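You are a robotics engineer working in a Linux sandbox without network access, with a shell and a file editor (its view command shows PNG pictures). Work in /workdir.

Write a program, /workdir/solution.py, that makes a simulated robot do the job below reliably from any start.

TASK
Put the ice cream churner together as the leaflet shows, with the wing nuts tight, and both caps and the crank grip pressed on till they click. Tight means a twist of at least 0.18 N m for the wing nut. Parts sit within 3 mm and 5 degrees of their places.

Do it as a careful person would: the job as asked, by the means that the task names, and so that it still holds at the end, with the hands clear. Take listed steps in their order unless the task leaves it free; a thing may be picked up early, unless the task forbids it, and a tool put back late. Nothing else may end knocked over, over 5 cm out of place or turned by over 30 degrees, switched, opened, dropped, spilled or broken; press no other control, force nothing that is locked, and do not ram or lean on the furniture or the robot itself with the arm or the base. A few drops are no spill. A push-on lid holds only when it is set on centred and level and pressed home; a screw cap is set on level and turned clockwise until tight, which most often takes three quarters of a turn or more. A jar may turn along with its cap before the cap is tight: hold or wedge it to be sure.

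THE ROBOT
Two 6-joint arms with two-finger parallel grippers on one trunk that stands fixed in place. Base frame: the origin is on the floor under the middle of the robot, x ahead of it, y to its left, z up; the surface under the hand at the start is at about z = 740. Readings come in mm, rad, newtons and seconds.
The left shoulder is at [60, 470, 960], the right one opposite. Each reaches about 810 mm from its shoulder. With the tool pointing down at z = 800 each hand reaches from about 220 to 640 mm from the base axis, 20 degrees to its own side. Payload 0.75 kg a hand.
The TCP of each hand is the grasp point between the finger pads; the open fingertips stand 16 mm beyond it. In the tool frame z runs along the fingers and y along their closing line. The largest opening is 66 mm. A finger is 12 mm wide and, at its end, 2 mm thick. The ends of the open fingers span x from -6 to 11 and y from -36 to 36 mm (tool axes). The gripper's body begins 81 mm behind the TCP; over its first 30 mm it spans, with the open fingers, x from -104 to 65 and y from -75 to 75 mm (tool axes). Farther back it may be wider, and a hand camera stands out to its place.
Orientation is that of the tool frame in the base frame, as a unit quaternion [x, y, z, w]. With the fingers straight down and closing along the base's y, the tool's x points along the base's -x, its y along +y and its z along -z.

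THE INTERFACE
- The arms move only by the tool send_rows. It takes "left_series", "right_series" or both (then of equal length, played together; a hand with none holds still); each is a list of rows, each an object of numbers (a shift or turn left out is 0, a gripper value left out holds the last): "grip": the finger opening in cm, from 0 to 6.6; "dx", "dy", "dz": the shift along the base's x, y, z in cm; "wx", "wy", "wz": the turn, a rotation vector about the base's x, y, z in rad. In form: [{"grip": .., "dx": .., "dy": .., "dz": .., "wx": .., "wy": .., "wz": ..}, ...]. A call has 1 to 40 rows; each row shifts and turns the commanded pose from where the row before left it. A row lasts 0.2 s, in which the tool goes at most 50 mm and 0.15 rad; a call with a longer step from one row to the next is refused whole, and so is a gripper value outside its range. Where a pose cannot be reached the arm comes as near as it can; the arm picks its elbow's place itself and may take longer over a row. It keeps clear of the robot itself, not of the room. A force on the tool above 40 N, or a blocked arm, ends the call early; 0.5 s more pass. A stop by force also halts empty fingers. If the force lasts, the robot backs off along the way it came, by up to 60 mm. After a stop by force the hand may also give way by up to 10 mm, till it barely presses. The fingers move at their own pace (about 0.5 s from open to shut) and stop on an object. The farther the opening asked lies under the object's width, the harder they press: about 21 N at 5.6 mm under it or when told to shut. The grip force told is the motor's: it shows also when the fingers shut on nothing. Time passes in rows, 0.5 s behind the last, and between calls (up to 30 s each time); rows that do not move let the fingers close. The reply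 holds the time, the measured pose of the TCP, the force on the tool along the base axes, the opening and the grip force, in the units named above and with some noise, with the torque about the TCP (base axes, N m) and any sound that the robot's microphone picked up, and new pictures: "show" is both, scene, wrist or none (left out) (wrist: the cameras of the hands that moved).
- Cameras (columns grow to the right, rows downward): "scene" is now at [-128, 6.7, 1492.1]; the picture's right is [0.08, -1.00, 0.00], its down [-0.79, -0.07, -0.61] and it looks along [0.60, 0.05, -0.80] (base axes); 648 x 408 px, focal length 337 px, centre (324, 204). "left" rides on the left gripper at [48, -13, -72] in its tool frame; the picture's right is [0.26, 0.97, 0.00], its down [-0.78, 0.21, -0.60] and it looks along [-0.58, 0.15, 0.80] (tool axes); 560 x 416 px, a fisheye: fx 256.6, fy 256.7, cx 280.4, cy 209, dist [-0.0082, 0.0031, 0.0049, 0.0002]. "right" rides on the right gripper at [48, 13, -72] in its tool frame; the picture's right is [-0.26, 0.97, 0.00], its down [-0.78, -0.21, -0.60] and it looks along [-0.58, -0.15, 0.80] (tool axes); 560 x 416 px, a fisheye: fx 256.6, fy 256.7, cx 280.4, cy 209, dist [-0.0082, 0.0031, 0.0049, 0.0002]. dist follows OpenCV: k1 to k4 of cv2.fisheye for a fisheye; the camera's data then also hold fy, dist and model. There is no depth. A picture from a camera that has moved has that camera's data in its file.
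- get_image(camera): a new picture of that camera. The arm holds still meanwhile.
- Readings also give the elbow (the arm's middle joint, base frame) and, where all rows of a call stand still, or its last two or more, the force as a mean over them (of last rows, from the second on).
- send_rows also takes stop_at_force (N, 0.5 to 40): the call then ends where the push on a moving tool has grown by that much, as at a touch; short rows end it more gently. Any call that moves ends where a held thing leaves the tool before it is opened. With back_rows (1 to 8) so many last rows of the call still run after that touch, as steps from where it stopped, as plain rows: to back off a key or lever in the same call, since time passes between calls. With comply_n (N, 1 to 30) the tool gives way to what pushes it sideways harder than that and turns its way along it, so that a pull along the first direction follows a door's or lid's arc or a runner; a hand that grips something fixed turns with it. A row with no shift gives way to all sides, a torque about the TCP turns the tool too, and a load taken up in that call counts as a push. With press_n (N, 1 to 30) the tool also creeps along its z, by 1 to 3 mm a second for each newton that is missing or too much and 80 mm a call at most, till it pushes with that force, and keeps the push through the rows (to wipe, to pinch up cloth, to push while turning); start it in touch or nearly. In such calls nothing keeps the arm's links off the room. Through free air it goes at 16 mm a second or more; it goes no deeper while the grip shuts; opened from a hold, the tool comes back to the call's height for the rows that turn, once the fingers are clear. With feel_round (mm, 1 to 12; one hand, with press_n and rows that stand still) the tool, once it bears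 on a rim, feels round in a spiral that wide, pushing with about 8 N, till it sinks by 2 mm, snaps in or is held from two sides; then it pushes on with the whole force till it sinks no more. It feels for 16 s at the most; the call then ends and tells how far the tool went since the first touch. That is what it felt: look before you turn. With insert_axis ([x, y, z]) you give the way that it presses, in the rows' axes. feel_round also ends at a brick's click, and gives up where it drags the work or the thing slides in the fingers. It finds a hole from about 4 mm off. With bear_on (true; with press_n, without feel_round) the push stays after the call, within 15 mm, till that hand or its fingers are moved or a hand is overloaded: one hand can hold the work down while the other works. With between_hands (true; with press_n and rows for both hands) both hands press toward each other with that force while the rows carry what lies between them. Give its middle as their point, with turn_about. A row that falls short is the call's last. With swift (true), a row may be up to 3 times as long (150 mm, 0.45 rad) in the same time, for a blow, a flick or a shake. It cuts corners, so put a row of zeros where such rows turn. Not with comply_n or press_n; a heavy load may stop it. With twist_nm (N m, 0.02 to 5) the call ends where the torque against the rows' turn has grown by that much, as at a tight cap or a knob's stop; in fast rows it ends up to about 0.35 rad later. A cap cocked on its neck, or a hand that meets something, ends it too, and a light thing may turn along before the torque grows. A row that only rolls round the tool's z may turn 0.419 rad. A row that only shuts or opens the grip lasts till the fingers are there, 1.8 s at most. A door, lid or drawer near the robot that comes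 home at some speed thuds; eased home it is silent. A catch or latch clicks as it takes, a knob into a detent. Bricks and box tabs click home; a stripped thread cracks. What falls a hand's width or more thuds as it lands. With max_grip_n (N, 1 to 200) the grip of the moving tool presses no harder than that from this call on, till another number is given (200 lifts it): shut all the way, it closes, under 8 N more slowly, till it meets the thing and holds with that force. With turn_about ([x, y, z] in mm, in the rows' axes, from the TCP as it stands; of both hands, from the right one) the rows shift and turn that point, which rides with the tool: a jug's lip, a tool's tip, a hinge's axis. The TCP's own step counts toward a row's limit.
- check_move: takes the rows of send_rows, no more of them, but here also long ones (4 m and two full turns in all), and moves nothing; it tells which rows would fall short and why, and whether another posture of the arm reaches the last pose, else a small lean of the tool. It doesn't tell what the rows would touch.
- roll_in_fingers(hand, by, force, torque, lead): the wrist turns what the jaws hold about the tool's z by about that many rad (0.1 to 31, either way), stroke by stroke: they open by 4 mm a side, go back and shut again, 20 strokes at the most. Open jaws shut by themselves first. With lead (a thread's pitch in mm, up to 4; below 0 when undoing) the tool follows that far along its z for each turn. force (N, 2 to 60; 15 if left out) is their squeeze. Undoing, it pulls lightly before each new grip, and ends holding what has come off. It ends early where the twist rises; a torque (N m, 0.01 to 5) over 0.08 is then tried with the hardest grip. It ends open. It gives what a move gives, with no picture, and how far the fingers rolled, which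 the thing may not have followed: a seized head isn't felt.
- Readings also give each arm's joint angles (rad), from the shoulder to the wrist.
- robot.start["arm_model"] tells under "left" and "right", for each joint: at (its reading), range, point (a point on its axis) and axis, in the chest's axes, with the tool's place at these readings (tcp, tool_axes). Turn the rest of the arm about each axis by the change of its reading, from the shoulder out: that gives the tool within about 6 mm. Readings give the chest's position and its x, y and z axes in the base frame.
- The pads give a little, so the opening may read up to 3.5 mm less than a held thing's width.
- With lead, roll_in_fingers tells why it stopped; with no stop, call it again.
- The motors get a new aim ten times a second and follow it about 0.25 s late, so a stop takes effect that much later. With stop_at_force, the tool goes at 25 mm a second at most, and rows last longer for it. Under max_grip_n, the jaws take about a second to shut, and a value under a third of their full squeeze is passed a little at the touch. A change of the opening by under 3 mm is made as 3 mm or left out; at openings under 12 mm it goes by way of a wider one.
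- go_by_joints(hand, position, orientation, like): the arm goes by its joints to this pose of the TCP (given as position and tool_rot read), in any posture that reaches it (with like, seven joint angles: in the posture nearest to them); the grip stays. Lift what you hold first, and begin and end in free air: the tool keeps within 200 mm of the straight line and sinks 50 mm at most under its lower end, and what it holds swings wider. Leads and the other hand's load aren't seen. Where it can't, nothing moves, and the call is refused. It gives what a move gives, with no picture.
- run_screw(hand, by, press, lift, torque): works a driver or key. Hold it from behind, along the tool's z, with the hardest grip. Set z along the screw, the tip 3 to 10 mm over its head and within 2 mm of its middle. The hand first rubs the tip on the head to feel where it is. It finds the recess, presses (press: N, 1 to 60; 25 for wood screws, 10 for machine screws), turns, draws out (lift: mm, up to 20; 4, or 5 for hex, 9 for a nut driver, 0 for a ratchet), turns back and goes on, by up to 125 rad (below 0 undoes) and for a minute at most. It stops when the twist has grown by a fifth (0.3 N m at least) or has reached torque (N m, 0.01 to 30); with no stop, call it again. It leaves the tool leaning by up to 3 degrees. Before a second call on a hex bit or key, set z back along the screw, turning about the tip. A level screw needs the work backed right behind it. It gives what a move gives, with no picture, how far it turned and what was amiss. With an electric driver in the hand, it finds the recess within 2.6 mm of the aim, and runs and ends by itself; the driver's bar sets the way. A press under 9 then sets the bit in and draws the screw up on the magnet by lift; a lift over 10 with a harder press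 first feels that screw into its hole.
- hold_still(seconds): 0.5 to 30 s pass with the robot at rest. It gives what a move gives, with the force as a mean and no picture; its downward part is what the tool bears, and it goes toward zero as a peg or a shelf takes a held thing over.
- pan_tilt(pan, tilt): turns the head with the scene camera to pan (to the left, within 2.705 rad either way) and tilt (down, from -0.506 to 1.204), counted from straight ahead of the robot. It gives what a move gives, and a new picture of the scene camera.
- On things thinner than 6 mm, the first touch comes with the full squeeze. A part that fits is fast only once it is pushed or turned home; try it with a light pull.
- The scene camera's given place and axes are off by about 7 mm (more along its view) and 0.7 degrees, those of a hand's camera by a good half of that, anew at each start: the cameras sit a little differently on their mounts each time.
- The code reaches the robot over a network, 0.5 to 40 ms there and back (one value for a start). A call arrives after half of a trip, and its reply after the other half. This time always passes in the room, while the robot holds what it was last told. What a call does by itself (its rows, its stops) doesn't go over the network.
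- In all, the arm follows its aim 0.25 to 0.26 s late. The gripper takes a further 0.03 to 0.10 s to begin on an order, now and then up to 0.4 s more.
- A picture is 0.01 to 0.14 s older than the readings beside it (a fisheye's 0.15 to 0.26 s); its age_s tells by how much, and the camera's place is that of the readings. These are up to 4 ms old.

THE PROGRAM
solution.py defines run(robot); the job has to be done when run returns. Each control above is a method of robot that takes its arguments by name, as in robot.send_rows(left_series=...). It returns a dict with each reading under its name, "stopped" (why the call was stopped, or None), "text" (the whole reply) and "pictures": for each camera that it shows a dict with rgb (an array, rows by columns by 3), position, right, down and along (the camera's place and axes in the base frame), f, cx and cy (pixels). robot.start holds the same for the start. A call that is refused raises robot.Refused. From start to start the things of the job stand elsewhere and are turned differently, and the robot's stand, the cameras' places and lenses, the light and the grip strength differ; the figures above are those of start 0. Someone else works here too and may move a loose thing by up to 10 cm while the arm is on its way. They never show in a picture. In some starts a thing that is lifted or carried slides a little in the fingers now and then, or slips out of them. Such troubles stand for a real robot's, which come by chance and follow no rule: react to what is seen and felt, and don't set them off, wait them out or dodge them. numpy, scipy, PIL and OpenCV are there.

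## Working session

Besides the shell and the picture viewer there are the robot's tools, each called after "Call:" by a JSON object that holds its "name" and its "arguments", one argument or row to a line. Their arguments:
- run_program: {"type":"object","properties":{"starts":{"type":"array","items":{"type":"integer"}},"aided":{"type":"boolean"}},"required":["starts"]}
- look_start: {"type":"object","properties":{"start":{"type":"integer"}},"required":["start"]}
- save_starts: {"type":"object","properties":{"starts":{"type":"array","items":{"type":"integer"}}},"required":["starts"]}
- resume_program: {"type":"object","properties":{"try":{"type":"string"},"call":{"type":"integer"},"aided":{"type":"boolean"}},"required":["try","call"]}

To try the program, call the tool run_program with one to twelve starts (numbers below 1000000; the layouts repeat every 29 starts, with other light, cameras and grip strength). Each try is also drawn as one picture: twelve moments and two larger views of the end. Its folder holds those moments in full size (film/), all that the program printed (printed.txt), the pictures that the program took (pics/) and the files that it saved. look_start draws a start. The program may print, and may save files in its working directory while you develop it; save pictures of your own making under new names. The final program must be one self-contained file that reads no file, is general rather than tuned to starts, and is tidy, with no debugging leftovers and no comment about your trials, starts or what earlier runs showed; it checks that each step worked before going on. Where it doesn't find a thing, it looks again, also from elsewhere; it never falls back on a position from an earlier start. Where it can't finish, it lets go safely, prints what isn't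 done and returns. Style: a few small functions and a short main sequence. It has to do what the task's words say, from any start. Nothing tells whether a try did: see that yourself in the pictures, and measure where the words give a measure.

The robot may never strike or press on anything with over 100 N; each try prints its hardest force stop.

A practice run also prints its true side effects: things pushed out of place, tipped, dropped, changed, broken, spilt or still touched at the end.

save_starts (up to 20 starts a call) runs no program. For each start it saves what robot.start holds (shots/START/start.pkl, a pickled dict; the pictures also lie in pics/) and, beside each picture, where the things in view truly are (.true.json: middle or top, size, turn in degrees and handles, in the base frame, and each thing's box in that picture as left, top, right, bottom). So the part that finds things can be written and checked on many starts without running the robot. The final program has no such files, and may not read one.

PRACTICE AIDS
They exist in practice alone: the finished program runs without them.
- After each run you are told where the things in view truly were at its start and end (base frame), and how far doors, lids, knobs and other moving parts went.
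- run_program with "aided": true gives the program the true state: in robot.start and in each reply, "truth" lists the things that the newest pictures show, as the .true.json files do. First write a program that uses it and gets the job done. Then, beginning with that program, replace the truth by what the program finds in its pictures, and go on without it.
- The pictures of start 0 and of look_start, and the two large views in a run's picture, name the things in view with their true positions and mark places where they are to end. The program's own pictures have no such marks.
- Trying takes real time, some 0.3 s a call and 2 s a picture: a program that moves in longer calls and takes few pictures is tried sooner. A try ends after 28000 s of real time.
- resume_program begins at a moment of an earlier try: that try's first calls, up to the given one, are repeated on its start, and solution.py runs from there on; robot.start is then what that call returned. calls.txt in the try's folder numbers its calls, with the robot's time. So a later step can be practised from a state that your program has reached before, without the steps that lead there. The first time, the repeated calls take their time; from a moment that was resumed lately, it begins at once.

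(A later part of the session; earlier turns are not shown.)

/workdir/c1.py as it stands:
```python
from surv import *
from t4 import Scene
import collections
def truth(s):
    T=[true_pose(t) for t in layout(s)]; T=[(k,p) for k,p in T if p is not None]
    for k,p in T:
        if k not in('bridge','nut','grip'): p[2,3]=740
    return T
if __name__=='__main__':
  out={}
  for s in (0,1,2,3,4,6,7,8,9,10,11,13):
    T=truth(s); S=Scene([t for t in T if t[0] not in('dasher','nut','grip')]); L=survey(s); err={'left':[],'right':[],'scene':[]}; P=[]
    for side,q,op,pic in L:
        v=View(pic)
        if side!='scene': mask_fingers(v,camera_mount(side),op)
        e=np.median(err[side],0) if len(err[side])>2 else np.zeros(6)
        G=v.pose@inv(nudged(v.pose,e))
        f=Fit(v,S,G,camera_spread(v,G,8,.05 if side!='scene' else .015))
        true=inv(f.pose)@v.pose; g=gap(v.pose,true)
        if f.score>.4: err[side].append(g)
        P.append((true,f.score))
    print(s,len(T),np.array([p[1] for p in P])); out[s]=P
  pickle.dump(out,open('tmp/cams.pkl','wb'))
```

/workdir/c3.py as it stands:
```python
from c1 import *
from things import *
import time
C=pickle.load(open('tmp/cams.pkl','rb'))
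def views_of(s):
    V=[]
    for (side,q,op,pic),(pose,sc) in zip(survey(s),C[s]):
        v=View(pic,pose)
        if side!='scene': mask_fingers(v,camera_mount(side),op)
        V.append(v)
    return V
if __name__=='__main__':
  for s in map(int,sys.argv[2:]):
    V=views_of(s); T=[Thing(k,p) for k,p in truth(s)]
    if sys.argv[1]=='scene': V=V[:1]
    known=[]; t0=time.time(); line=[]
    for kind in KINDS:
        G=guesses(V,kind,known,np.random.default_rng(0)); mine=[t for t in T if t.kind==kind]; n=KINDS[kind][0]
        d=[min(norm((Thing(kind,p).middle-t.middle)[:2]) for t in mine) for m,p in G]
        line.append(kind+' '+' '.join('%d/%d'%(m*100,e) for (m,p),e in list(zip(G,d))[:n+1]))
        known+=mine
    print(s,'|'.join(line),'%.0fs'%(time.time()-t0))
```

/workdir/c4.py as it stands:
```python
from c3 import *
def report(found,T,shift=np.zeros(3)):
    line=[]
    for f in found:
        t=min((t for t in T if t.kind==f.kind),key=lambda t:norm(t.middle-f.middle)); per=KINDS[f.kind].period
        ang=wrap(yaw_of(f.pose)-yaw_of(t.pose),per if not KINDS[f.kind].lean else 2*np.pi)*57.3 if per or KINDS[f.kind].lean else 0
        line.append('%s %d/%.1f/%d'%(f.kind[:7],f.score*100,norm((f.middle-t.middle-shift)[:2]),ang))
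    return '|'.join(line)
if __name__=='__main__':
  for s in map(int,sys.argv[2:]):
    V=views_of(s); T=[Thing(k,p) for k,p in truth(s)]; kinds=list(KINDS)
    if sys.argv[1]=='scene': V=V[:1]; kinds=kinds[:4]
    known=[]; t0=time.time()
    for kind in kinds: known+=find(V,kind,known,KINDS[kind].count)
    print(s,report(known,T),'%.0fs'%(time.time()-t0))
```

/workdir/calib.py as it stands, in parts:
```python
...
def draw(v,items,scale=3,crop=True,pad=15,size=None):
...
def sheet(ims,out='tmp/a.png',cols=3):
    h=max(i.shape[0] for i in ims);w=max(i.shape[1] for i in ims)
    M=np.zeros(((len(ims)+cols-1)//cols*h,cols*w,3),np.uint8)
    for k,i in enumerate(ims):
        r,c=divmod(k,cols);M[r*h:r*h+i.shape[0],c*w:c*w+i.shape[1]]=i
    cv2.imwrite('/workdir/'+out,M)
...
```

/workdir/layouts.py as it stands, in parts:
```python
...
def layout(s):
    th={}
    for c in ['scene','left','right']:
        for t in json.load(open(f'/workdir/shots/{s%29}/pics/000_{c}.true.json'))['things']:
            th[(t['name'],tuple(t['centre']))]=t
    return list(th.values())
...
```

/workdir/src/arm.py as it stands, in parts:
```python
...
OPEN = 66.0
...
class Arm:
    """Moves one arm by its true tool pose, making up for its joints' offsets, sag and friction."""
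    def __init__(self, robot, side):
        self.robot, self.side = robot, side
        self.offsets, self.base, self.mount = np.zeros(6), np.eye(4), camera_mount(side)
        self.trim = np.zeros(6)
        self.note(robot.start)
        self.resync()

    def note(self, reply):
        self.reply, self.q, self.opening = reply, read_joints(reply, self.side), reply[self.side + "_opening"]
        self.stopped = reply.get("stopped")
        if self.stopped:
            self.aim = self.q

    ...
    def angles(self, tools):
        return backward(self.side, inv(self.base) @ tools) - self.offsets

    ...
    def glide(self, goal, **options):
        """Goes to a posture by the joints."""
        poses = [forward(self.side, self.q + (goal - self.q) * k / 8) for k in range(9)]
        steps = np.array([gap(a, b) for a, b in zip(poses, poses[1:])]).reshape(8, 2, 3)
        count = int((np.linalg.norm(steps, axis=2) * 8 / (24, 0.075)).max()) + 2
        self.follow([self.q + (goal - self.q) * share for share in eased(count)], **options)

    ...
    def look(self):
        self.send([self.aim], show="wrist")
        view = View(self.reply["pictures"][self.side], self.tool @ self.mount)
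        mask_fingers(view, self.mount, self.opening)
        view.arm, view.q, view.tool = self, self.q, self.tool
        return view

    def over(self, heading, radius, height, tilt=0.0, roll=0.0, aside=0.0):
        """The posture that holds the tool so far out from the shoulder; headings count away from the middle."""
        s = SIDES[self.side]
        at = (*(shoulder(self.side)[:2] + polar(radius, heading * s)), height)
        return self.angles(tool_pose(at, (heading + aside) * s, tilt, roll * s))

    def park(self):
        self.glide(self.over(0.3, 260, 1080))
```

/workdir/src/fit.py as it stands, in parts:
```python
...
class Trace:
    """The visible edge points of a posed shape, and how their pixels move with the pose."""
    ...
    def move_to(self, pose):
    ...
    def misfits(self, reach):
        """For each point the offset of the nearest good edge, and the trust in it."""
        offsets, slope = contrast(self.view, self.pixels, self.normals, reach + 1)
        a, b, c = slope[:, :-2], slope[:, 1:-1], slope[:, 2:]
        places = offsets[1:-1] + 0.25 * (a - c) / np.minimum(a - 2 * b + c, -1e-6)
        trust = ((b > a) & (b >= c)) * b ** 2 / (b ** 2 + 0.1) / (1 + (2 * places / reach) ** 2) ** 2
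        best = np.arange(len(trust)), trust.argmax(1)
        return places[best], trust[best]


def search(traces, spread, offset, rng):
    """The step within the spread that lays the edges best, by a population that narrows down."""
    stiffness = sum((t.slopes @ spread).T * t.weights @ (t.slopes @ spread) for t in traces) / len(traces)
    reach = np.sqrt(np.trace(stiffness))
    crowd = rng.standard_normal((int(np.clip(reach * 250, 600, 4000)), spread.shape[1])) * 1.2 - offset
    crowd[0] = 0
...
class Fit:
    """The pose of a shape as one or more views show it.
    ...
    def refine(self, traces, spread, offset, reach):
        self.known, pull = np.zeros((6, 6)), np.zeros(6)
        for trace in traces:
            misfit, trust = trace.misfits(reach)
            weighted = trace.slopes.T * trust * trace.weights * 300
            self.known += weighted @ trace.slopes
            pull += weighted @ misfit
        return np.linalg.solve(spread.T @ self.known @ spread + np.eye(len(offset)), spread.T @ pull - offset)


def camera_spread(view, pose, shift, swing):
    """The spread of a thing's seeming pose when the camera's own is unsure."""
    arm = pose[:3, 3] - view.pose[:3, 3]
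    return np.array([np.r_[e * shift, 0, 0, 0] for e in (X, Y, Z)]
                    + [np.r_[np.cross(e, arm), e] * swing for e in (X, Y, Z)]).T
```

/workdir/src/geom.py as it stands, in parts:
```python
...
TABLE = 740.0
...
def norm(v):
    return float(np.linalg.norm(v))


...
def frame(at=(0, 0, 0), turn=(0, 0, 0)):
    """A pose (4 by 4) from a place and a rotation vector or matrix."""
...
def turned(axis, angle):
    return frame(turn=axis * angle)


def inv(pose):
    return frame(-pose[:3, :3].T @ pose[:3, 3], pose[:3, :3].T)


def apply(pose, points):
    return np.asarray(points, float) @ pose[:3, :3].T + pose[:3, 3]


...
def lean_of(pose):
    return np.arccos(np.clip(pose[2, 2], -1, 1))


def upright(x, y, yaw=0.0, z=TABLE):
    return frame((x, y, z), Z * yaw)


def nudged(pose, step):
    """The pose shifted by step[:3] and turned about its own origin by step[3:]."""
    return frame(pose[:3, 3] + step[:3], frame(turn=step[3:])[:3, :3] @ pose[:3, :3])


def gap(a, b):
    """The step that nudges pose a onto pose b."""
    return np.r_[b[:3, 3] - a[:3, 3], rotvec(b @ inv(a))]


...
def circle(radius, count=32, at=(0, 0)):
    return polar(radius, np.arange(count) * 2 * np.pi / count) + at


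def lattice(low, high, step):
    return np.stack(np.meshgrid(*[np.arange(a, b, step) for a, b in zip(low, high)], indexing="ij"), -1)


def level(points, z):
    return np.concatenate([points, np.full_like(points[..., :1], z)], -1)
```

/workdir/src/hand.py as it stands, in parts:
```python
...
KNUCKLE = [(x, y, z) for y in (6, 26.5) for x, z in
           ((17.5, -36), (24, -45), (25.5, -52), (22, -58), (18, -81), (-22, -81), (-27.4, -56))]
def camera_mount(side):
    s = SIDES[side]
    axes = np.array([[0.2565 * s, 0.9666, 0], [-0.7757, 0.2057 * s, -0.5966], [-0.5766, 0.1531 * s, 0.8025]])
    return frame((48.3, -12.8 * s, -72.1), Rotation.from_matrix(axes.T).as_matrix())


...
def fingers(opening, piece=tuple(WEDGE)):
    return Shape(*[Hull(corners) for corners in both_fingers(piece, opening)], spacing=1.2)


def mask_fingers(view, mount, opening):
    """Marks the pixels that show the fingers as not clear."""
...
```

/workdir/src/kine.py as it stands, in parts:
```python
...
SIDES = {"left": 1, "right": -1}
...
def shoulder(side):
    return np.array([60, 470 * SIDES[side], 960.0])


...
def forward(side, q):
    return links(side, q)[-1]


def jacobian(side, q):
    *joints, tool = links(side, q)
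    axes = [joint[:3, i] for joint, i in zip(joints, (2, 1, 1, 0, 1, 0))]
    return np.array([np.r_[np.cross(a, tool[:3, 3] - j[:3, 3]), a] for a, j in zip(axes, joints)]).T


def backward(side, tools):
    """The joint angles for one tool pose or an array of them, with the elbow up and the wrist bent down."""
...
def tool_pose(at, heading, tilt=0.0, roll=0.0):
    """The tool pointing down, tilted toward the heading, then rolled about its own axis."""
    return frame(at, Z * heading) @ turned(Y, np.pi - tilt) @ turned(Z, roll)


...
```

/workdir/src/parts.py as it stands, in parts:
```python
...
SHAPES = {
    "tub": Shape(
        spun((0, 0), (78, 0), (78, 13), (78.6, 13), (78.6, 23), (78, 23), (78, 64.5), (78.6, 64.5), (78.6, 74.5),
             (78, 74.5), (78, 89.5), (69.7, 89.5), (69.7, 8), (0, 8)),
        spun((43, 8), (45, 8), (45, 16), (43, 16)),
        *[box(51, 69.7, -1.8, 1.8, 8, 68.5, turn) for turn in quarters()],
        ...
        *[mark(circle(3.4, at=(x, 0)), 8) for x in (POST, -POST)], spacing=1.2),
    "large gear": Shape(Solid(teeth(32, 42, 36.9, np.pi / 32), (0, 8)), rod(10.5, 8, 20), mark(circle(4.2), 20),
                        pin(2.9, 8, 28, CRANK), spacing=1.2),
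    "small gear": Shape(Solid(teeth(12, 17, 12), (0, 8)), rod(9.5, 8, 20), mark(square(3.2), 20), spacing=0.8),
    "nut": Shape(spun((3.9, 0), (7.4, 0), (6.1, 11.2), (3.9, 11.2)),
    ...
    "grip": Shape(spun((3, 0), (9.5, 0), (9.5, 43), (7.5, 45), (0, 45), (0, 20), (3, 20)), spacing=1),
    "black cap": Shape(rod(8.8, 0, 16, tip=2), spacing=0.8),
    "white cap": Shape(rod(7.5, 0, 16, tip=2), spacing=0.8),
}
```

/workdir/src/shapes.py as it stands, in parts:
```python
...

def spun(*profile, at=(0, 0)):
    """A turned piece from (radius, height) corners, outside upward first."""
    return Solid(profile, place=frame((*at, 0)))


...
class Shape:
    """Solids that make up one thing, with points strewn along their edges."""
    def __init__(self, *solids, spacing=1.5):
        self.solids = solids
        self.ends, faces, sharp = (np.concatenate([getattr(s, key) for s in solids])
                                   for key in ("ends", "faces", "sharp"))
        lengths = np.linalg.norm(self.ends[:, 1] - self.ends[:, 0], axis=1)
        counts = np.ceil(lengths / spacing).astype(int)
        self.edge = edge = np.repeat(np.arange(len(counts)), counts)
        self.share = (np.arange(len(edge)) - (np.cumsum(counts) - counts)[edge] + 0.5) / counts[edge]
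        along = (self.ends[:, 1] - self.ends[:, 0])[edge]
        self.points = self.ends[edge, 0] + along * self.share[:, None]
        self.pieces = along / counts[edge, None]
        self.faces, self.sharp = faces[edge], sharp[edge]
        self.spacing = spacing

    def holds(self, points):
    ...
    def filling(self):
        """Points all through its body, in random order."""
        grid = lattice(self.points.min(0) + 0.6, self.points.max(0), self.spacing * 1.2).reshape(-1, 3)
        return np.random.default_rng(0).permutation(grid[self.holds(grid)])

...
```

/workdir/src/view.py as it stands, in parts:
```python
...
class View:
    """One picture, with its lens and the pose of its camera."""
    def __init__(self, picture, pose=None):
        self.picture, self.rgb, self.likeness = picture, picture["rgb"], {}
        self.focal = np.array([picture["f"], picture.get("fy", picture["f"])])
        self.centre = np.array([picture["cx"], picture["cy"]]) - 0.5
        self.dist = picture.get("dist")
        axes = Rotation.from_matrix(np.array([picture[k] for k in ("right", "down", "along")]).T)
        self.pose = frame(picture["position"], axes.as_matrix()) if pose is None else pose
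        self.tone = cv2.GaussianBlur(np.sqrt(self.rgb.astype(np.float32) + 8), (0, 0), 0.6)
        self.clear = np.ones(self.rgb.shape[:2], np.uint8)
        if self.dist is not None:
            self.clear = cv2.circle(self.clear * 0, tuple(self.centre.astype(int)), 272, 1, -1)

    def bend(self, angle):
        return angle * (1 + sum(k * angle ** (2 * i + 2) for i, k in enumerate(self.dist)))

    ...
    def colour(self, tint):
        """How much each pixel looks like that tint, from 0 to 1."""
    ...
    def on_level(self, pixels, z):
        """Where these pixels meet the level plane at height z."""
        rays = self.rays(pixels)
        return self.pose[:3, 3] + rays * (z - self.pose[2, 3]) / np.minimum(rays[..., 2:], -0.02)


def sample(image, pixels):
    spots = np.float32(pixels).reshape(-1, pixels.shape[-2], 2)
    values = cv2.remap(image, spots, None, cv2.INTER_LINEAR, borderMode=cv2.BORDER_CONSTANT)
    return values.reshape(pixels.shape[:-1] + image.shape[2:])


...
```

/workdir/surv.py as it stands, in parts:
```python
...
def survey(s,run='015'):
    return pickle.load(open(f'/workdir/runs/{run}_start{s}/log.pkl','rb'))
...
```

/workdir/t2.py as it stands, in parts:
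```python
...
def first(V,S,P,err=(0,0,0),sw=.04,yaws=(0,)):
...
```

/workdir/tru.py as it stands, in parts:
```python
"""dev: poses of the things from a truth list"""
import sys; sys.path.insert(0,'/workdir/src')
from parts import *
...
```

View /workdir/tmp/a.png

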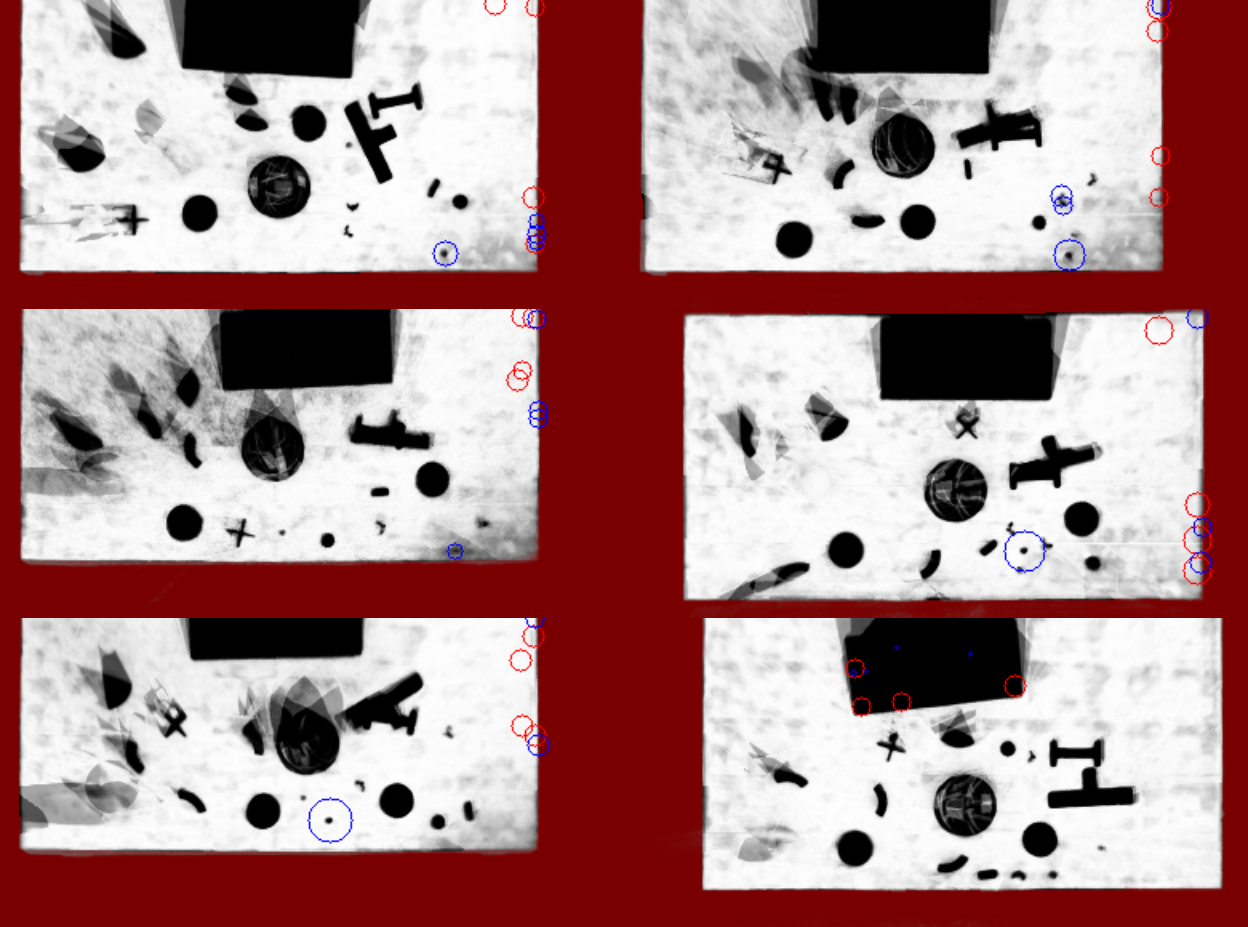

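```bash
cd /workdir && cat > c6.py <<'E'
from c3 import *
v=views_of(13)[0]
b=v.on_level(np.array([(481,281),(697,277)])/2-.25,740); print(b,norm(b[0]-b[1]))
for z in (950,1000,1025,1050,1100):
    t=v.on_level(np.array([(462,110),(700,105)])/2-.25,z); print(z,t[0],t[1],norm(t[0]-t[1]))
print(v.on_level(np.array([(130,497),(1020,493),(303,212),(893,210)])/2-.25,740))
for z in (800,850,900,950): print(z,v.on_level(np.array([(135,135),(0,240),(1060,135)])/2-.25,z).ravel())
E
python c6.py
```

```text
[[ 797.3   316.41  740.  ]
 [ 807.09 -104.62  740.  ]] 421.1401473100992
950 [1053.36  350.83  950.  ] [1072.02 -112.21  950.  ] 463.4102135461358
1000 [ 945.1   318.52 1000.  ] [ 962.05 -102.04 1000.  ] 420.89974583356485
1025 [ 890.97  302.36 1025.  ] [ 907.07  -96.96 1025.  ] 399.64451197727936
1050 [ 836.85  286.21 1050.  ] [ 852.08  -91.87 1050.  ] 378.3892781209939
1100 [ 728.59  253.9  1100.  ] [ 742.12  -81.71 1100.  ] 335.87881040842285
[[ 318.43  741.79  740.  ]
 [ 317.53 -544.99  740.  ]
 [1032.94  745.08  740.  ]
 [1033.73 -548.96  740.  ]]
800 [1256.87 1189.75  800.    850.4  1233.15  800.   1245.98 -978.11  800.  ]
850 [1157.34 1104.07  850.    780.11 1144.34  850.   1147.23 -907.85  850.  ]
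900 [1057.81 1018.38  900.    709.82 1055.53  900.   1048.48 -837.59  900.  ]
950 [ 958.27  932.7   950.    639.52  966.73  950.    949.73 -767.32  950.  ]
```

```bash
cd /workdir && cat > src/things.py <<'E'
from fit import *
from parts import *


# ---------------------------------------------------------------- finding the parts

Kind = namedtuple("Kind", "count tint period starts lean")
KINDS = {
    "tub": Kind(1, "wood", np.pi, 8, 0), "pack": Kind(4, "blue", 2 * np.pi, 6, 0),
    "large gear": Kind(1, "brass", 2 * np.pi, 1, 0), "lid": Kind(1, "white", 0, 1, 0),
    "bridge": Kind(1, "red", 2 * np.pi, 4, 0), "can": Kind(1, "dark", 0, 1, 0),
    "dasher": Kind(1, "white", np.pi / 2, 3, 0), "small gear": Kind(1, "brass", np.pi / 2, 1, 0),
    "grip": Kind(1, "wood", 0, 2, np.pi / 2), "white cap": Kind(1, "white", 0, 1, 0),
    "black cap": Kind(1, "dark", 0, 1, 0), "nut": Kind(2, "steel", np.pi, 8, 1.69)}
CELL = 4.0
GROUND = lattice((100, -800), (1000, 900), CELL)


class Thing:
    def __init__(self, kind, pose):
        self.kind, self.shape, self.pose = kind, SHAPES[kind], pose

    @property
    def middle(self):
        return apply(self.pose, self.shape.filling.mean(0))

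    def freedom(self, shift, swing):
        """The spread of its pose as it lies on the table."""
        loose = {"bridge": 0.5, "nut": 0.3}.get(self.kind, 0)
        spins = KINDS[self.kind].period or lean_of(self.pose) > 0.5
        spread = np.diag([shift, shift, shift * loose, swing * loose, swing * loose, swing * bool(spins)])
        return about(self.middle - self.pose[:3, 3]) @ spread[:, spread.any(0)]


def solids(things, but=None):
    return [(t.shape, t.pose) for t in things if t is not but]


def on_plan(plan, points):
    """What a plan of the ground holds at these points."""
    return sample(plan, (points[..., 1::-1] - GROUND[0, 0, ::-1]) / CELL)


class Table:
    """A plan of the table: where it is bare, and where it is open, that is clear of the leaflet."""

    def __init__(self, views):
        seen = np.sort([sample(v.colour("table") * v.clear, v.pixels(level(GROUND, TABLE))) for v in views], 0)
        self.bare = seen[-1 - len(views) // 8:].mean(0)
        bare = cv2.morphologyEx(np.uint8(self.bare > 0.4), cv2.MORPH_OPEN, np.ones((5, 5)))
        outline = max(cv2.findContours(bare, cv2.RETR_EXTERNAL, cv2.CHAIN_APPROX_SIMPLE)[0], key=cv2.contourArea)
        self.top = cv2.fillConvexPoly(bare * 0, cv2.convexHull(outline), 1)
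        hidden = (1 - bare) * (GROUND[..., 0] > 560) * np.maximum.accumulate(self.top)
        self.leaflet = cv2.morphologyEx(hidden, cv2.MORPH_OPEN, np.ones((10, 85)), borderValue=0)
        self.leaflet = np.maximum.accumulate(cv2.dilate(self.leaflet, np.ones((5, 25))) * hidden)
        self.open = cv2.erode(self.top * (1 - self.leaflet), np.ones((3, 3)))


def unexplained(view, table, things):
    """Which pixels show neither the room nor the robot nor one of these things."""
    free = view.clear * on_plan(table.open, view.on_level(lattice((0, 0), view.clear.shape, 1)[..., ::-1], TABLE))
    for thing in things:
        for solid in thing.shape.solids:
            pixels = view.pixels(apply(thing.pose, solid.ends[:, 0]))
            if abs(pixels).max() < 1500:
                cv2.fillConvexPoly(free, cv2.convexHull(np.int32(pixels)), 0)
    return np.float32(cv2.erode(free, np.ones((3, 3))))


def guesses(views, table, kind, known):
    """Poses on the table in which a thing of that kind would cover its colour, the best first."""
    shape, rng = SHAPES[kind], np.random.default_rng(0)
    body = shape.filling[:60] if kind != "can" else level(np.r_[circle(38, 12), circle(15, 4)], 114)
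    lying = turned(X, KINDS[kind].lean)
    height = TABLE - apply(lying, shape.points)[:, 2].min() + 12 * (kind == "bridge")
    lying = frame((*-apply(lying, body).mean(0)[:2], height)) @ lying
    body, outline = apply(lying, body), apply(lying, shape.points)
    ring = outline[(outline[:, :2] @ circle(1, 12).T).argmax(0)] + level(circle(7, 12), 0)
    masks = [unexplained(view, table, known) for view in views]
    layers = [np.dstack([view.colour(KINDS[kind].tint) * mask, mask]) for view, mask in zip(views, masks)]

    def paint(points):
        like, seen = sum(sample(layer, view.pixels(points)) for view, layer in zip(views, layers)).T
        return (like / (seen + 0.3 * np.sqrt(len(views)))).T

    def merit(places):
        turns, shifts = Rotation.from_rotvec(places[:, 2:] * -Z).as_matrix(), level(places[:, None, :2], 0)
        return paint(body @ turns + shifts).mean(1) * (0.1 + on_plan(table.bare, ring @ turns + shifts).mean(1))

    size = np.linalg.norm(body[:, :2], axis=1).mean()
    heat = cv2.GaussianBlur(paint(level(GROUND, body[:, 2].mean())), (0, 0), size / CELL / 2) * table.open
    peaks = np.argwhere((heat == cv2.dilate(heat, np.ones((int(size / 3) + 5,) * 2))) & (heat > 0.04))
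    found = []
    for cell in peaks[np.argsort(-heat[tuple(peaks.T)])][:8]:
        places = np.c_[GROUND[tuple(cell)] + rng.normal(0, 2 + size / 4, (300, 2)), rng.uniform(0, 7, 300)]
        places = np.repeat(places[np.argsort(-merit(places))[:10]], 20, 0) + rng.normal(0, (2, 2, 0.1), (200, 3))
        merits = merit(places)
        found.append((merits.max(), upright(*places[merits.argmax()], 0) @ lying))
    return sorted(found, key=lambda guess: -guess[0])


def best_views(views, thing, count):
    """The views that show most of the thing."""
    points = apply(thing.pose, thing.shape.filling[:30])
    shown = [sample(v.clear, v.pixels(points)).mean() ** 2 / norm(v.pose[:3, 3] - thing.middle) for v in views]
    return [views[i] for i in np.argsort(shown)[::-1][:count]]


def settle(views, thing, others, shift, swing, starts=1):
    """Fits a thing to the views, from so many turns about its middle, and tells how well it fits."""
    views, fits = best_views(views, thing, 4), []
    for angle in np.arange(starts) * (2 * np.pi if KINDS[thing.kind].lean else KINDS[thing.kind].period) / starts:
        start = Thing(thing.kind, frame(thing.middle, Z * angle) @ frame(-thing.middle) @ thing.pose)
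        fits.append(Fit(views, thing.shape, start.pose, start.freedom(shift, swing), solids(others, thing)))
    best = max(fits, key=lambda fit: fit.score)
    thing.pose, thing.score = best.pose, best.score
    return best.score


def find(views, table, kind, known):
    """One more thing of a kind, or None if the views show none."""
    options, tried = guesses(views, table, kind, known), []
    for merit, pose in options[:3]:
        if merit > 0.7 * options[0][0]:
            thing = Thing(kind, pose)
            tried.append((merit * settle(views, thing, known, 8, 0.25, KINDS[kind].starts), thing))
    merit, thing = max(tried, key=lambda pair: pair[0], default=(0, None))
    return thing if merit > 0.03 and thing.score > 0.3 else None
E
cat >> src/geom.py <<'E'


def about(arm):
    """Turns a step about a point into the same step about an origin that lies arm before it."""
    return np.block([[np.eye(3), np.cross(np.eye(3), arm)], [np.zeros((3, 3)), np.eye(3)]])
E
python - <<'E'
s=open('/workdir/c4.py').read()
s=s.replace("    for kind in kinds: known+=find(V,kind,known,KINDS[kind].count)","""    table=Table(V)
    for kind in kinds:
        for _ in range(KINDS[kind].count):
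            t=find(V,table,kind,known)
            if t: known.append(t)
            else: print('no',kind)""")
s=s.replace("        line.append(","        if f.score<.45 or norm((f.middle-t.middle-shift)[:2])>1.5 or (abs(ang)>3 and 'g' not in f.kind.replace('bridge','')): line.append(")
open('/workdir/c4.py','w').write(s)
import sys; sys.path.insert(0,'/workdir/src')
from geom import *
arm=np.array([10.,0,0]); print(about(arm)@np.array([0,0,0,0,0,.01]))  # expect origin moves -0.1 in y
E
export OMP_NUM_THREADS=1 OPENBLAS_NUM_THREADS=1; (python c4.py all 0 1 2 4 6 7 > tmp/o1 2>&1 &  python c4.py all 3 13 8 9 10 11 > tmp/o2 2>&1; wait); cat tmp/o1 tmp/o2
```

```text
[ 0.   -0.1   0.    0.    0.    0.01]
0 can 50/3.5/0 38s
1 can 42/4.8/0|dasher 38/0.3/0 33s
2 can 46/3.8/0 34s
4 large g 52/2.8/88|bridge 67/2.4/0|white c 38/470.1/0 41s
6 can 52/2.7/0|dasher 40/0.6/0 40s
7 can 53/5.0/0 36s
3 can 58/4.0/0|dasher 40/0.6/0 40s
13 can 50/4.0/0|dasher 44/1.5/1 36s
8 can 49/4.9/0|dasher 40/0.5/0 36s
9 can 47/3.3/0|dasher 39/1.5/0 43s
10 can 48/3.2/0|dasher 43/1.0/0|nut 60/1.7/0 37s
11 can 55/4.8/0|dasher 44/0.7/0 38s
```

```bash
cd /workdir && cat > c7.py <<'E'
from c3 import *
V=views_of(7); T=[Thing(k,p) for k,p in truth(7)]; t=[t for t in T if t.kind=='can'][0]; print(t.pose[:3,3],[x for x in layout(7) if 'can' in x['name']][0])
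ims=[draw(v,[(t.shape,t.pose)],size=330) for v in best_views(V,t,4)]
settle(V,t,T,8,.2); print(t.pose[:3,3])
ims+=[draw(v,[(t.shape,t.pose)],size=330) for v in best_views(V,t,4)]
V=views_of(4); T=[Thing(k,p) for k,p in truth(4)]; t=[t for t in T if t.kind=='white cap'][0]; print(t.pose[:3,3])
ims+=[draw(v,[(t.shape,t.pose)],size=330,pad=40) for v in best_views(V,t,4)]
sheet(ims,cols=4)
print([(round(m,2),p[:2,3]) for m,p in guesses(V,Table(V),'white cap',[x for x in T if x.kind not in('white cap','black cap','nut')])])
E
python c7.py
```

```text
[473. 502. 740.] {'name': 'churn can', 'centre': [473.0, 502.0, 797.0], 'size': [84.0, 84.0, 115.0], 'yaw': -95.0, 'tilt': 0, 'foot_top_z': [740.0, 855.0], 'box': [537, 94, 570, 159]}
[472.96 501.96 740.  ]
[ 639. -522.  740.]
[(np.float64(0.27), array([ 315.47, -186.68])), (np.float64(0.26), array([ 321.71, -169.46])), (np.float64(0.21), array([ 467.03, -350.19])), (np.float64(0.21), array([ 463.28, -331.19])), (np.float64(0.17), array([870.81,  37.83])), (np.float64(0.16), array([883.58,  43.77])), (np.float64(0.15), array([ 644.51, -521.79])), (np.float64(0.14), array([ 894.86, -456.24]))]
```

View /workdir/tmp/a.png

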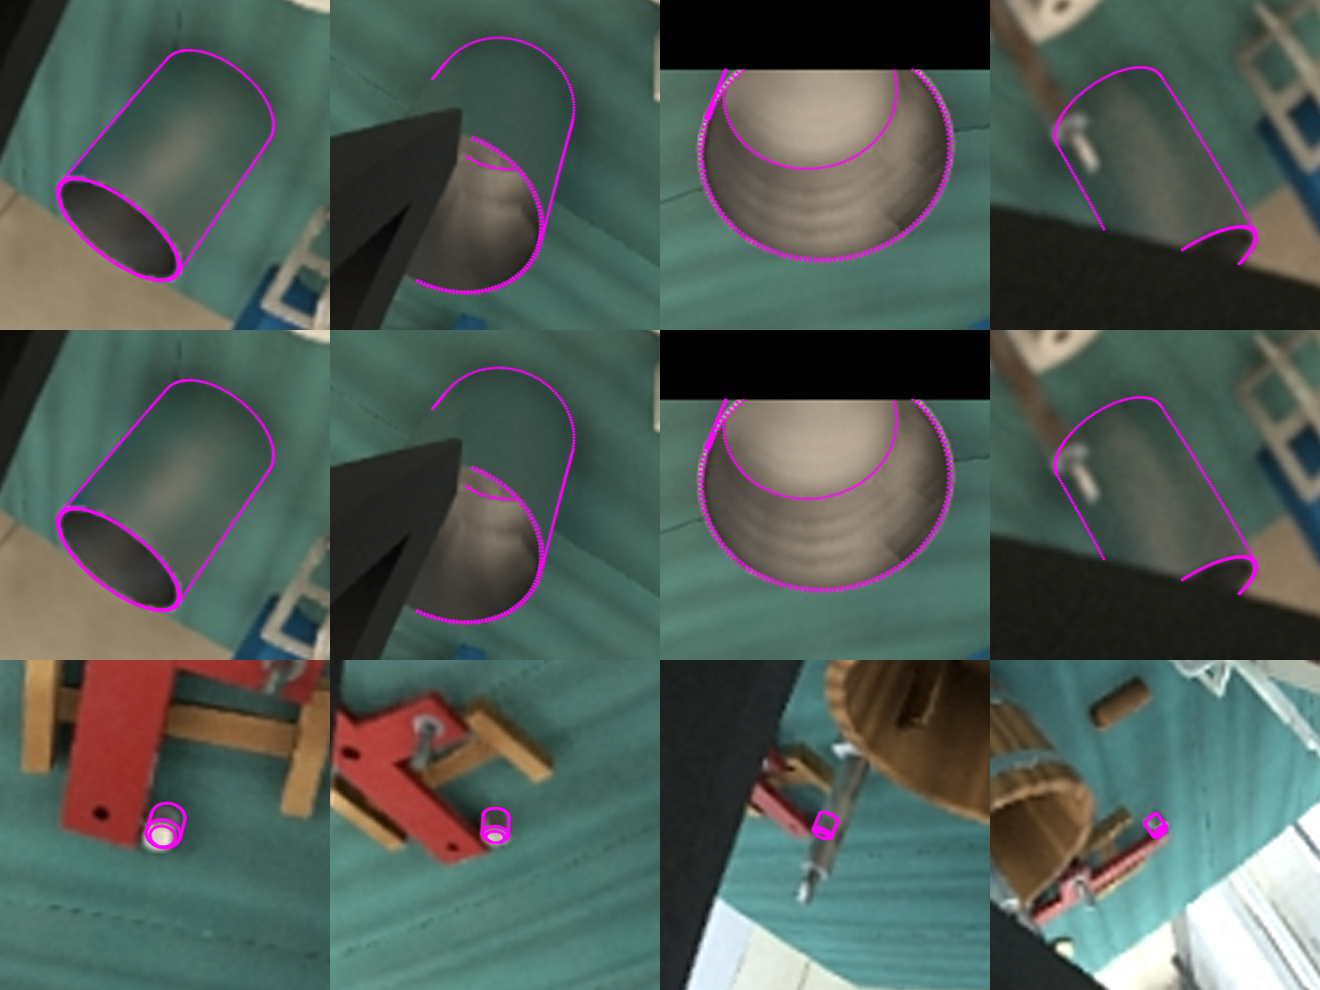

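```bash
cd /workdir && python - <<'E'
s=open('src/things.py').read()
s=s.replace("return apply(self.pose, self.shape.filling.mean(0))","return apply(self.pose, self.shape.middle)")
s=s.replace('''    for merit, pose in options[:3]:
        if merit > 0.7 * options[0][0]:
            thing = Thing(kind, pose)
            tried.append((merit * settle(views, thing, known, 8, 0.25, KINDS[kind].starts), thing))
    merit, thing = max(tried, key=lambda pair: pair[0], default=(0, None))
    return thing if merit > 0.03 and thing.score > 0.3 else None''','''    for merit, pose in options:
        if merit > 0.4 * options[0][0] and not any(thing.score > 0.52 for _, thing in tried):
            thing = Thing(kind, pose)
            tried.append((merit * settle(views, thing, known, 8, 0.25, KINDS[kind].starts) ** 3, thing))
    thing = max(tried, key=lambda pair: pair[0], default=(0, None))[1]
    return thing if thing and thing.score > 0.3 else None''')
open('src/things.py','w').write(s)
s=open('src/shapes.py').read()
s=s.replace("        self.spacing = spacing\n","        self.spacing, self.middle = spacing, (self.points.min(0) + self.points.max(0)) / 2\n")
open('src/shapes.py','w').write(s)
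s=open('src/fit.py').read()
s=s.replace('''        return places[best], trust[best]
''','''        return places[best], trust[best]

    def evidence(self, reach):
        """What the edges tell about a step of the pose: the two sides of its normal equations."""
        misfit, trust = self.misfits(reach)
        weighted = self.slopes.T * trust * self.weights * 300
        return weighted @ self.slopes, weighted @ misfit
''')
s=s.replace('''        self.known, pull = np.zeros((6, 6)), np.zeros(6)
        for trace in traces:
            misfit, trust = trace.misfits(reach)
            weighted = trace.slopes.T * trust * trace.weights * 300
            self.known += weighted @ trace.slopes
            pull += weighted @ misfit
''','''        self.known, pull = map(sum, zip(*(trace.evidence(reach) for trace in traces)))
''')
open('src/fit.py','w').write(s)
s=open('src/arm.py').read()
s=s.replace('''        self.offsets, self.base, self.mount = np.zeros(6), np.eye(4), camera_mount(side)
        self.trim = np.zeros(6)
''','''        self.mount, self.trim = camera_mount(side), np.zeros(6)
        self.correct(np.zeros(12))
''')
s=s.replace('''    def note(self, reply):''','''    def correct(self, errors):
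        """Takes on the offsets of the six joints and the step by which the arm's base is off."""
        self.errors, self.offsets = errors, errors[:6]
        self.base = nudged(frame(shoulder(self.side)), errors[6:]) @ frame(-shoulder(self.side))

    def note(self, reply):''')
open('src/arm.py','w').write(s)
E
cat > src/tune.py <<'E'
from things import *
from arm import *


# ---------------------------------------------------------------- calibration

ERRORS = np.array([0.05] * 6 + [3, 3, 3, 0.006, 0.006, 0.001])
WANDER = np.repeat([0.8, 0.003], 3)


def find_mount(arm, views):
    """Finds how the camera sits on the hand, from the edges of the open fingers."""
    plain = [View(view.picture, camera_mount(arm.side)) for view in views]
    knuckles = [(fingers(OPEN, tuple(KNUCKLE)), np.eye(4))]
    fit = Fit(plain, fingers(OPEN), np.eye(4), camera_spread(plain[0], np.eye(4), 4, 0.007), knuckles)
    arm.mount = inv(fit.pose) @ camera_mount(arm.side)


def align(view, things, shift, swing):
    """Corrects the pose of a view by the things in it."""
    group = Shape(*[Placed(solid, thing.pose) for thing in things for solid in thing.shape.solids], spacing=3)
    fit = Fit(view, group, np.eye(4), camera_spread(view, np.eye(4), shift, swing))
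    view.pose = inv(fit.pose) @ view.pose


def calibrate(arms, views, things):
    """Adjusts the arms' errors, the views' poses and the things' poses to each other."""
    sizes = [12] * len(arms) + [6] * len(views) + [t.freedom(1, 1).shape[1] for t in things]
    slot = dict(zip(arms + views + things, np.split(np.eye(sum(sizes)), np.cumsum(sizes))))
    traces = [(v, t, Trace(v, t.shape, t.pose, solids(things, t), 120)) for v in views for t in things]
    for reach in (3, 3, 2, 2, 1.5, 1.2):
        terms = [(slot[arm], np.diag(ERRORS ** -2), -arm.errors / ERRORS ** 2) for arm in arms]
        for view in views:
            rows, weights = slot[view], np.repeat([8, 0.012], 3) ** -2
            miss = gap(view.pose, View.stated(view.picture))
            if view.arm:
                side, q = view.arm.side, view.q + view.arm.offsets
                joints = about(forward(side, q)[:3, 3] - view.pose[:3, 3]) @ jacobian(side, q)
                rows = rows - np.c_[joints, about(shoulder(side) - view.pose[:3, 3])] @ slot[view.arm]
                miss = gap(view.pose, view.arm.pose(view.q) @ view.arm.mount)
                weights = WANDER ** -2 / (1 + norm(miss / WANDER) ** 2 / 25)
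            terms.append((rows, np.diag(weights), weights * miss))
        for view, thing, trace in traces:
            if len(trace.index) > 11:
                trace.move_to(thing.pose)
                known, pull = trace.evidence(reach)
                carried = about(view.pose[:3, 3] - thing.pose[:3, 3]) @ slot[view]
                terms.append((thing.freedom(1, 0.02) @ slot[thing] - carried, known / 8, pull / 8))
        step = np.linalg.solve(sum(rows.T @ known @ rows for rows, known, _ in terms) + np.eye(sum(sizes)) / 100,
                               sum(rows.T @ pull for rows, _, pull in terms))
        for arm in arms:
            arm.correct(arm.errors + slot[arm] @ step)
        for view in views:
            view.pose = nudged(view.pose, slot[view] @ step)
        for thing in things:
            thing.pose = nudged(thing.pose, thing.freedom(1, 0.02) @ slot[thing] @ step)


def find_all(views, table, kinds, things):
    for kind in kinds:
        while sum(thing.kind == kind for thing in things) < KINDS[kind].count:
            thing = find(views, table, kind, things)
            if not thing:
                break
            things.append(thing)
    return things


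def understand(arms, scene, views):
    """Calibrates the arms by the things in their pictures, and gives the table and the things."""
    things = [t for t in find_all([scene], Table([scene]), list(KINDS)[:5], []) if t.score > 0.47]
    for arm in arms:
        find_mount(arm, [view for view in views if view.arm is arm][:3])
    for swing in (0.05, 0.012):
        for view in views:
            view.pose = view.arm.pose(view.q) @ view.arm.mount
            align(view, things, 100 * swing + 3, swing)
        calibrate(arms, [scene] + views, things)
    for view in views:
        view.pose = view.arm.pose(view.q) @ view.arm.mount
    table = Table([scene] + views)
    things = find_all([scene] + views, table, KINDS, [])
    calibrate(arms, [scene] + views, things)
    return Table([scene] + views), things
E
python - <<'E'
s=open('/workdir/src/shapes.py').read()
s=s.replace('''def spun(*profile''','''class Placed:
    """A solid moved to a pose."""

    def __init__(self, solid, pose):
        self.solid, self.back = solid, inv(pose)
        self.ends, self.faces, self.sharp = apply(pose, solid.ends), solid.faces @ pose[:3, :3].T, solid.sharp

    def blocks(self, points, eye):
        return self.solid.blocks(apply(self.back, points), apply(self.back, eye))


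def spun(*profile''')
open('/workdir/src/shapes.py','w').write(s)
s=open('/workdir/src/view.py').read()
s=s.replace('''        axes = Rotation.from_matrix(np.array([picture[k] for k in ("right", "down", "along")]).T)
        self.pose = frame(picture["position"], axes.as_matrix()) if pose is None else pose
''','''        self.pose, self.arm = self.stated(picture) if pose is None else pose, None
''')
s=s.replace('''    def bend(self''','''    @staticmethod
    def stated(picture):
        axes = Rotation.from_matrix(np.array([picture[k] for k in ("right", "down", "along")]).T)
        return frame(picture["position"], axes.as_matrix())

    def bend(self''')
open('/workdir/src/view.py','w').write(s)
E
cat > c8.py <<'E'
from c4 import *
from tune import *
def offline(s):
    arms={}
    for side in SIDES:
        a=arms[side]=Arm.__new__(Arm); a.side=side; a.mount=camera_mount(side); a.correct(np.zeros(12))
    V=[]
    for side,q,op,pic in survey(s):
        v=View(pic)
        if side!='scene': mask_fingers(v,camera_mount(side),op); v.arm,v.q=arms[side],q
        V.append(v)
    return list(arms.values()),V
if __name__=='__main__':
  for s in map(int,sys.argv[1:]):
    t0=time.time(); arms,V=offline(s); table,things=understand(arms,V[0],V[1:]); T=[Thing(k,p) for k,p in truth(s)]
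    a=np.array([f.middle[:2] for f in things]); b=np.array([min((t for t in T if t.kind==f.kind),key=lambda t:norm(t.middle-f.middle)).middle[:2] for f in things])
    ok=np.linalg.norm(a-b,axis=1)<15; c=b[ok].mean(0); za=(a-c)@[1,1j]; zb=(b-c)@[1,1j]; sh=(za-zb)[ok].mean(); k=((za-sh)*zb.conj())[ok].sum()/(abs(zb[ok])**2).sum()
    print(s,len(things),'shift %.1f %.1f scale %.4f rot %.2f'%(sh.real,sh.imag,abs(k),np.angle(k)*57.3),'res',np.round(abs(za-sh-k*zb),1),'%.0fs'%(time.time()-t0))
    for arm in arms:
        r=np.array([gap(v.pose,arm.pose(v.q)@arm.mount) for v in V if v.arm is arm])*DEG
        print('   ',arm.offsets*57.3,arm.errors[6:]*DEG,'m',gap(camera_mount(arm.side),arm.mount)*DEG,'r %.2f %.2f'%(np.sqrt((r[:,:3]**2).mean()),np.sqrt((r[:,3:]**2).mean())))
E
export OMP_NUM_THREADS=1 OPENBLAS_NUM_THREADS=1; (python c8.py 0 1 2 > tmp/o1 2>&1 &  python c8.py 4 13 8 > tmp/o2 2>&1; wait); cat tmp/o1 tmp/o2
```

```text
0 16 shift 4.6 -5.1 scale 1.0065 rot -0.70 res [0.6 0.3 0.3 0.3 0.9 0.1 0.4 0.3 0.9 0.4 0.4 0.6 0.3 0.7 1.  0.2] 45s
    [ 0.04  0.78 -0.92 -1.9  -1.83 -1.93] [-1.42  4.24  2.8  -0.34  0.05  0.  ] m [ 0.88 -3.21 -0.59  0.04  0.04 -0.11] r 0.42 0.11
    [-1.39 -0.07 -0.33  2.21  1.65  1.11] [ 0.58 -4.59  0.96  0.11  0.09 -0.  ] m [ 7.13 -2.6  -6.05  0.06  0.03  0.09] r 0.23 0.04
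1 16 shift 0.4 0.4 scale 1.0046 rot -0.21 res [0.3 0.4 0.2 0.3 0.3 0.4 0.3 0.8 1.2 0.4 0.1 1.4 0.3 0.3 0.3 0.5] 44s
    [-0.69  0.3  -0.82  1.7   0.21 -2.56] [-1.12  2.31  1.53 -0.    0.27 -0.  ] m [ 1.52 -0.89  1.54  0.    0.31 -0.06] r 0.31 0.09
    [-0.97  0.25 -0.64  2.44  1.74  1.16] [ 0.89 -2.66  1.7   0.24  0.17 -0.  ] m [ 3.71  2.35 -1.4  -0.1   0.06  0.23] r 0.26 0.04
2 16 shift 7.0 3.5 scale 1.0038 rot 0.14 res [1.  0.1 0.1 0.4 0.7 0.2 0.6 0.2 1.1 1.  0.2 0.7 0.4 0.7 0.3 0.8] 47s
    [-1.05  0.26 -0.57  4.14 -1.4  -0.65] [-0.79 -0.19  0.66  0.26 -0.04 -0.  ] m [-3.48  3.44  2.87 -0.3  -0.24 -0.05] r 0.29 0.09
    [ 0.63  0.66 -0.76 -1.13 -1.63 -0.5 ] [-0.49  0.53  1.76 -0.06 -0.03  0.  ] m [ 0.5   5.77 -3.2  -0.36  0.22 -0.2 ] r 0.27 0.06
4 16 shift 1.0 -1.2 scale 1.0057 rot 0.14 res [0.2 0.3 0.3 0.5 0.  0.1 0.3 0.7 1.  1.1 0.7 0.1 1.1 0.4 0.6 0.2] 44s
    [ 0.93  0.06 -0.49 -1.91  1.53  2.03] [ 1.8   2.62  1.95 -0.24  0.37  0.  ] m [ 6.81 -0.48 -0.75  0.07 -0.1   0.02] r 0.18 0.07
    [ 0.43  0.26 -0.76 -0.99  0.24  0.68] [-1.34 -2.89  1.41  0.13  0.33  0.  ] m [-3.94 -0.05 -3.45  0.18 -0.31 -0.  ] r 0.22 0.05
13 16 shift 5.8 -3.8 scale 1.0044 rot -0.33 res [1.3 0.2 0.2 0.5 0.3 0.4 0.5 0.3 1.2 0.6 0.3 0.3 0.5 0.4 0.6 1.1] 48s
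    [ 0.97  0.51 -1.04 -3.27 -1.01  2.58] [-0.73  1.6   2.05 -0.23  0.17  0.  ] m [ 0.01  0.02 -3.2   0.12  0.22 -0.29] r 0.37 0.09
    [ 0.17  0.2  -0.24 -1.81  0.08  0.14] [ 1.21 -1.11  2.75 -0.06  0.15  0.  ] m [ 1.19  0.65 -1.97  0.23  0.05 -0.15] r 0.24 0.05
8 16 shift 2.3 1.9 scale 1.0045 rot 0.01 res [0.7 0.7 0.2 0.7 0.2 0.5 0.5 0.8 0.3 0.6 0.5 0.4 0.3 0.2 0.3 0.5] 49s
    [ 0.18  0.3  -0.08 -0.11 -0.59  3.26] [-0.35  3.13  3.16  0.02 -0.07  0.  ] m [-3.07 -0.3   4.78 -0.27  0.31  0.14] r 0.29 0.08
    [-0.93 -0.26 -0.08  2.97 -0.5  -1.26] [ 0.12 -3.46  1.57  0.25  0.31 -0.  ] m [ 4.5   0.67 -5.53  0.2   0.15  0.12] r 0.23 0.04
```

```bash
cd /workdir
cat > devlib.py <<'E'
"""dev: counting robot, state save/load"""
import sys,os; os.environ['OMP_NUM_THREADS']='1'; os.environ['OPENBLAS_NUM_THREADS']='1'
sys.path.insert(0,'/workdir/src')
import pickle, numpy as np
np.set_printoptions(precision=2,suppress=True,linewidth=170)
DEG=np.array([1,1,1,57.3,57.3,57.3])
class Counted:
    def __init__(s,robot,n=0): s.__dict__.update(r=robot,n=n,start=robot.start,Refused=robot.Refused)
    def __getattr__(s,k):
        f=getattr(s.r,k)
        def call(**kw):
            s.n+=1; return f(**kw)
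        return call
class Saver(pickle.Pickler):
    def persistent_id(s,o):
        from shapes import Shape
        from parts import SHAPES
        if isinstance(o,Counted): return 'robot'
        if isinstance(o,Shape):
            for k,v in SHAPES.items():
                if v is o: return k
def save(robot,name,state):
    with open(f'{name}.state','wb') as f: Saver(f).dump((robot.n,state))
    print('saved',name,'call',robot.n)
def load(robot,path):
    from parts import SHAPES
    r=Counted(robot) if robot else None
    class L(pickle.Unpickler):
        def persistent_load(s,k): return r if k=='robot' else SHAPES[k]
    n,state=L(open('/workdir/runs/'+path+'.state','rb')).load()
    if r: r.n=n
    return r,state
E
cat > solution.py <<'E'
import sys; sys.path.insert(0,'/workdir')
from devlib import *
from tune import *
SURVEY = [(0.15, 290, 1000, 0, -0.3, 0), (0.05, 420, 1030, 0.35, 0.5, 0), (-0.45, 440, 1010, 0.35, 1.2, -0.9), (-0.5, 340, 980, 0, 2.5, 0),
          (-0.75, 520, 1040, 0.5, 0, 0), (-0.85, 450, 990, 0.35, -1.3, 1.2), (-1.1, 500, 980, 0.15, -0.4, 0), (-0.7, 360, 1020, 0.25, -2.4, -1.4)]
def run(robot):
    robot=Counted(robot)
    arms=[Arm(robot,s) for s in SIDES]; views=[]
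    for a in arms: a.park()
    scene=View(robot.pan_tilt(pan=0,tilt=.9)['pictures']['scene'])
    for a in arms:
        for p in SURVEY:
            a.glide(a.over(*p)); views.append(a.look())
        a.park()
    table,things=understand(arms,scene,views)
    save(robot,'s',(arms,table,things))
    a=arms[0]; log=[]
    robot.pan_tilt(pan=0,tilt=.7)
    for roll in (0,1.57,2.9,-1.57):
        a.glide(a.angles(tool_pose((260,-50,1150),-np.pi/2,1.45,roll)))
        log.append((a.tool,robot.get_image(camera='scene')['pictures']['scene']))
    pickle.dump(log,open('log.pkl','wb'))
    a.park()
E
python - <<'E'
import sys; sys.path.insert(0,'/workdir/src')
from kine import *
for r in (0,1.57,2.9,-1.57): print(backward('left',tool_pose((260,-50,1150),-np.pi/2,1.45,r)).round(2), backward('left',tool_pose((260,-50,1100),-1.2,1.1,r)).round(2))
E
```

```text
[-1.01  0.1   1.74 -1.77  0.56  1.88] [-1.21  0.09  1.69  0.02  0.26 -0.02]
[-1.01  0.1   1.74 -1.77  0.56 -2.84] [-1.21  0.09  1.69  0.02  0.26  1.55]
[-1.01  0.1   1.74 -1.77  0.56 -1.51] [-1.21  0.09  1.69  0.02  0.26  2.88]
[-1.01  0.1   1.74 -1.77  0.56  0.31] [-1.21  0.09  1.69  0.02  0.26 -1.59]
```

```bash
cd /workdir && sed -i 's/tool_pose((260,-50,1150),-np.pi\/2,1.45,roll)/tool_pose((260,0,1150),-1.17,1.1,roll)/; s/for roll in (0,1.57,2.9,-1.57)/for roll in (-1.57,-.4,.4,1.57,2.9)/' solution.py && python - <<'E'
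import sys; sys.path.insert(0,'/workdir/src')
from kine import *
print(backward('left',tool_pose((260,0,1150),-1.17,1.1,0)).round(2))
E
```

```text
[-1.17 -0.09  1.73 -0.01  0.39  0.01]
```

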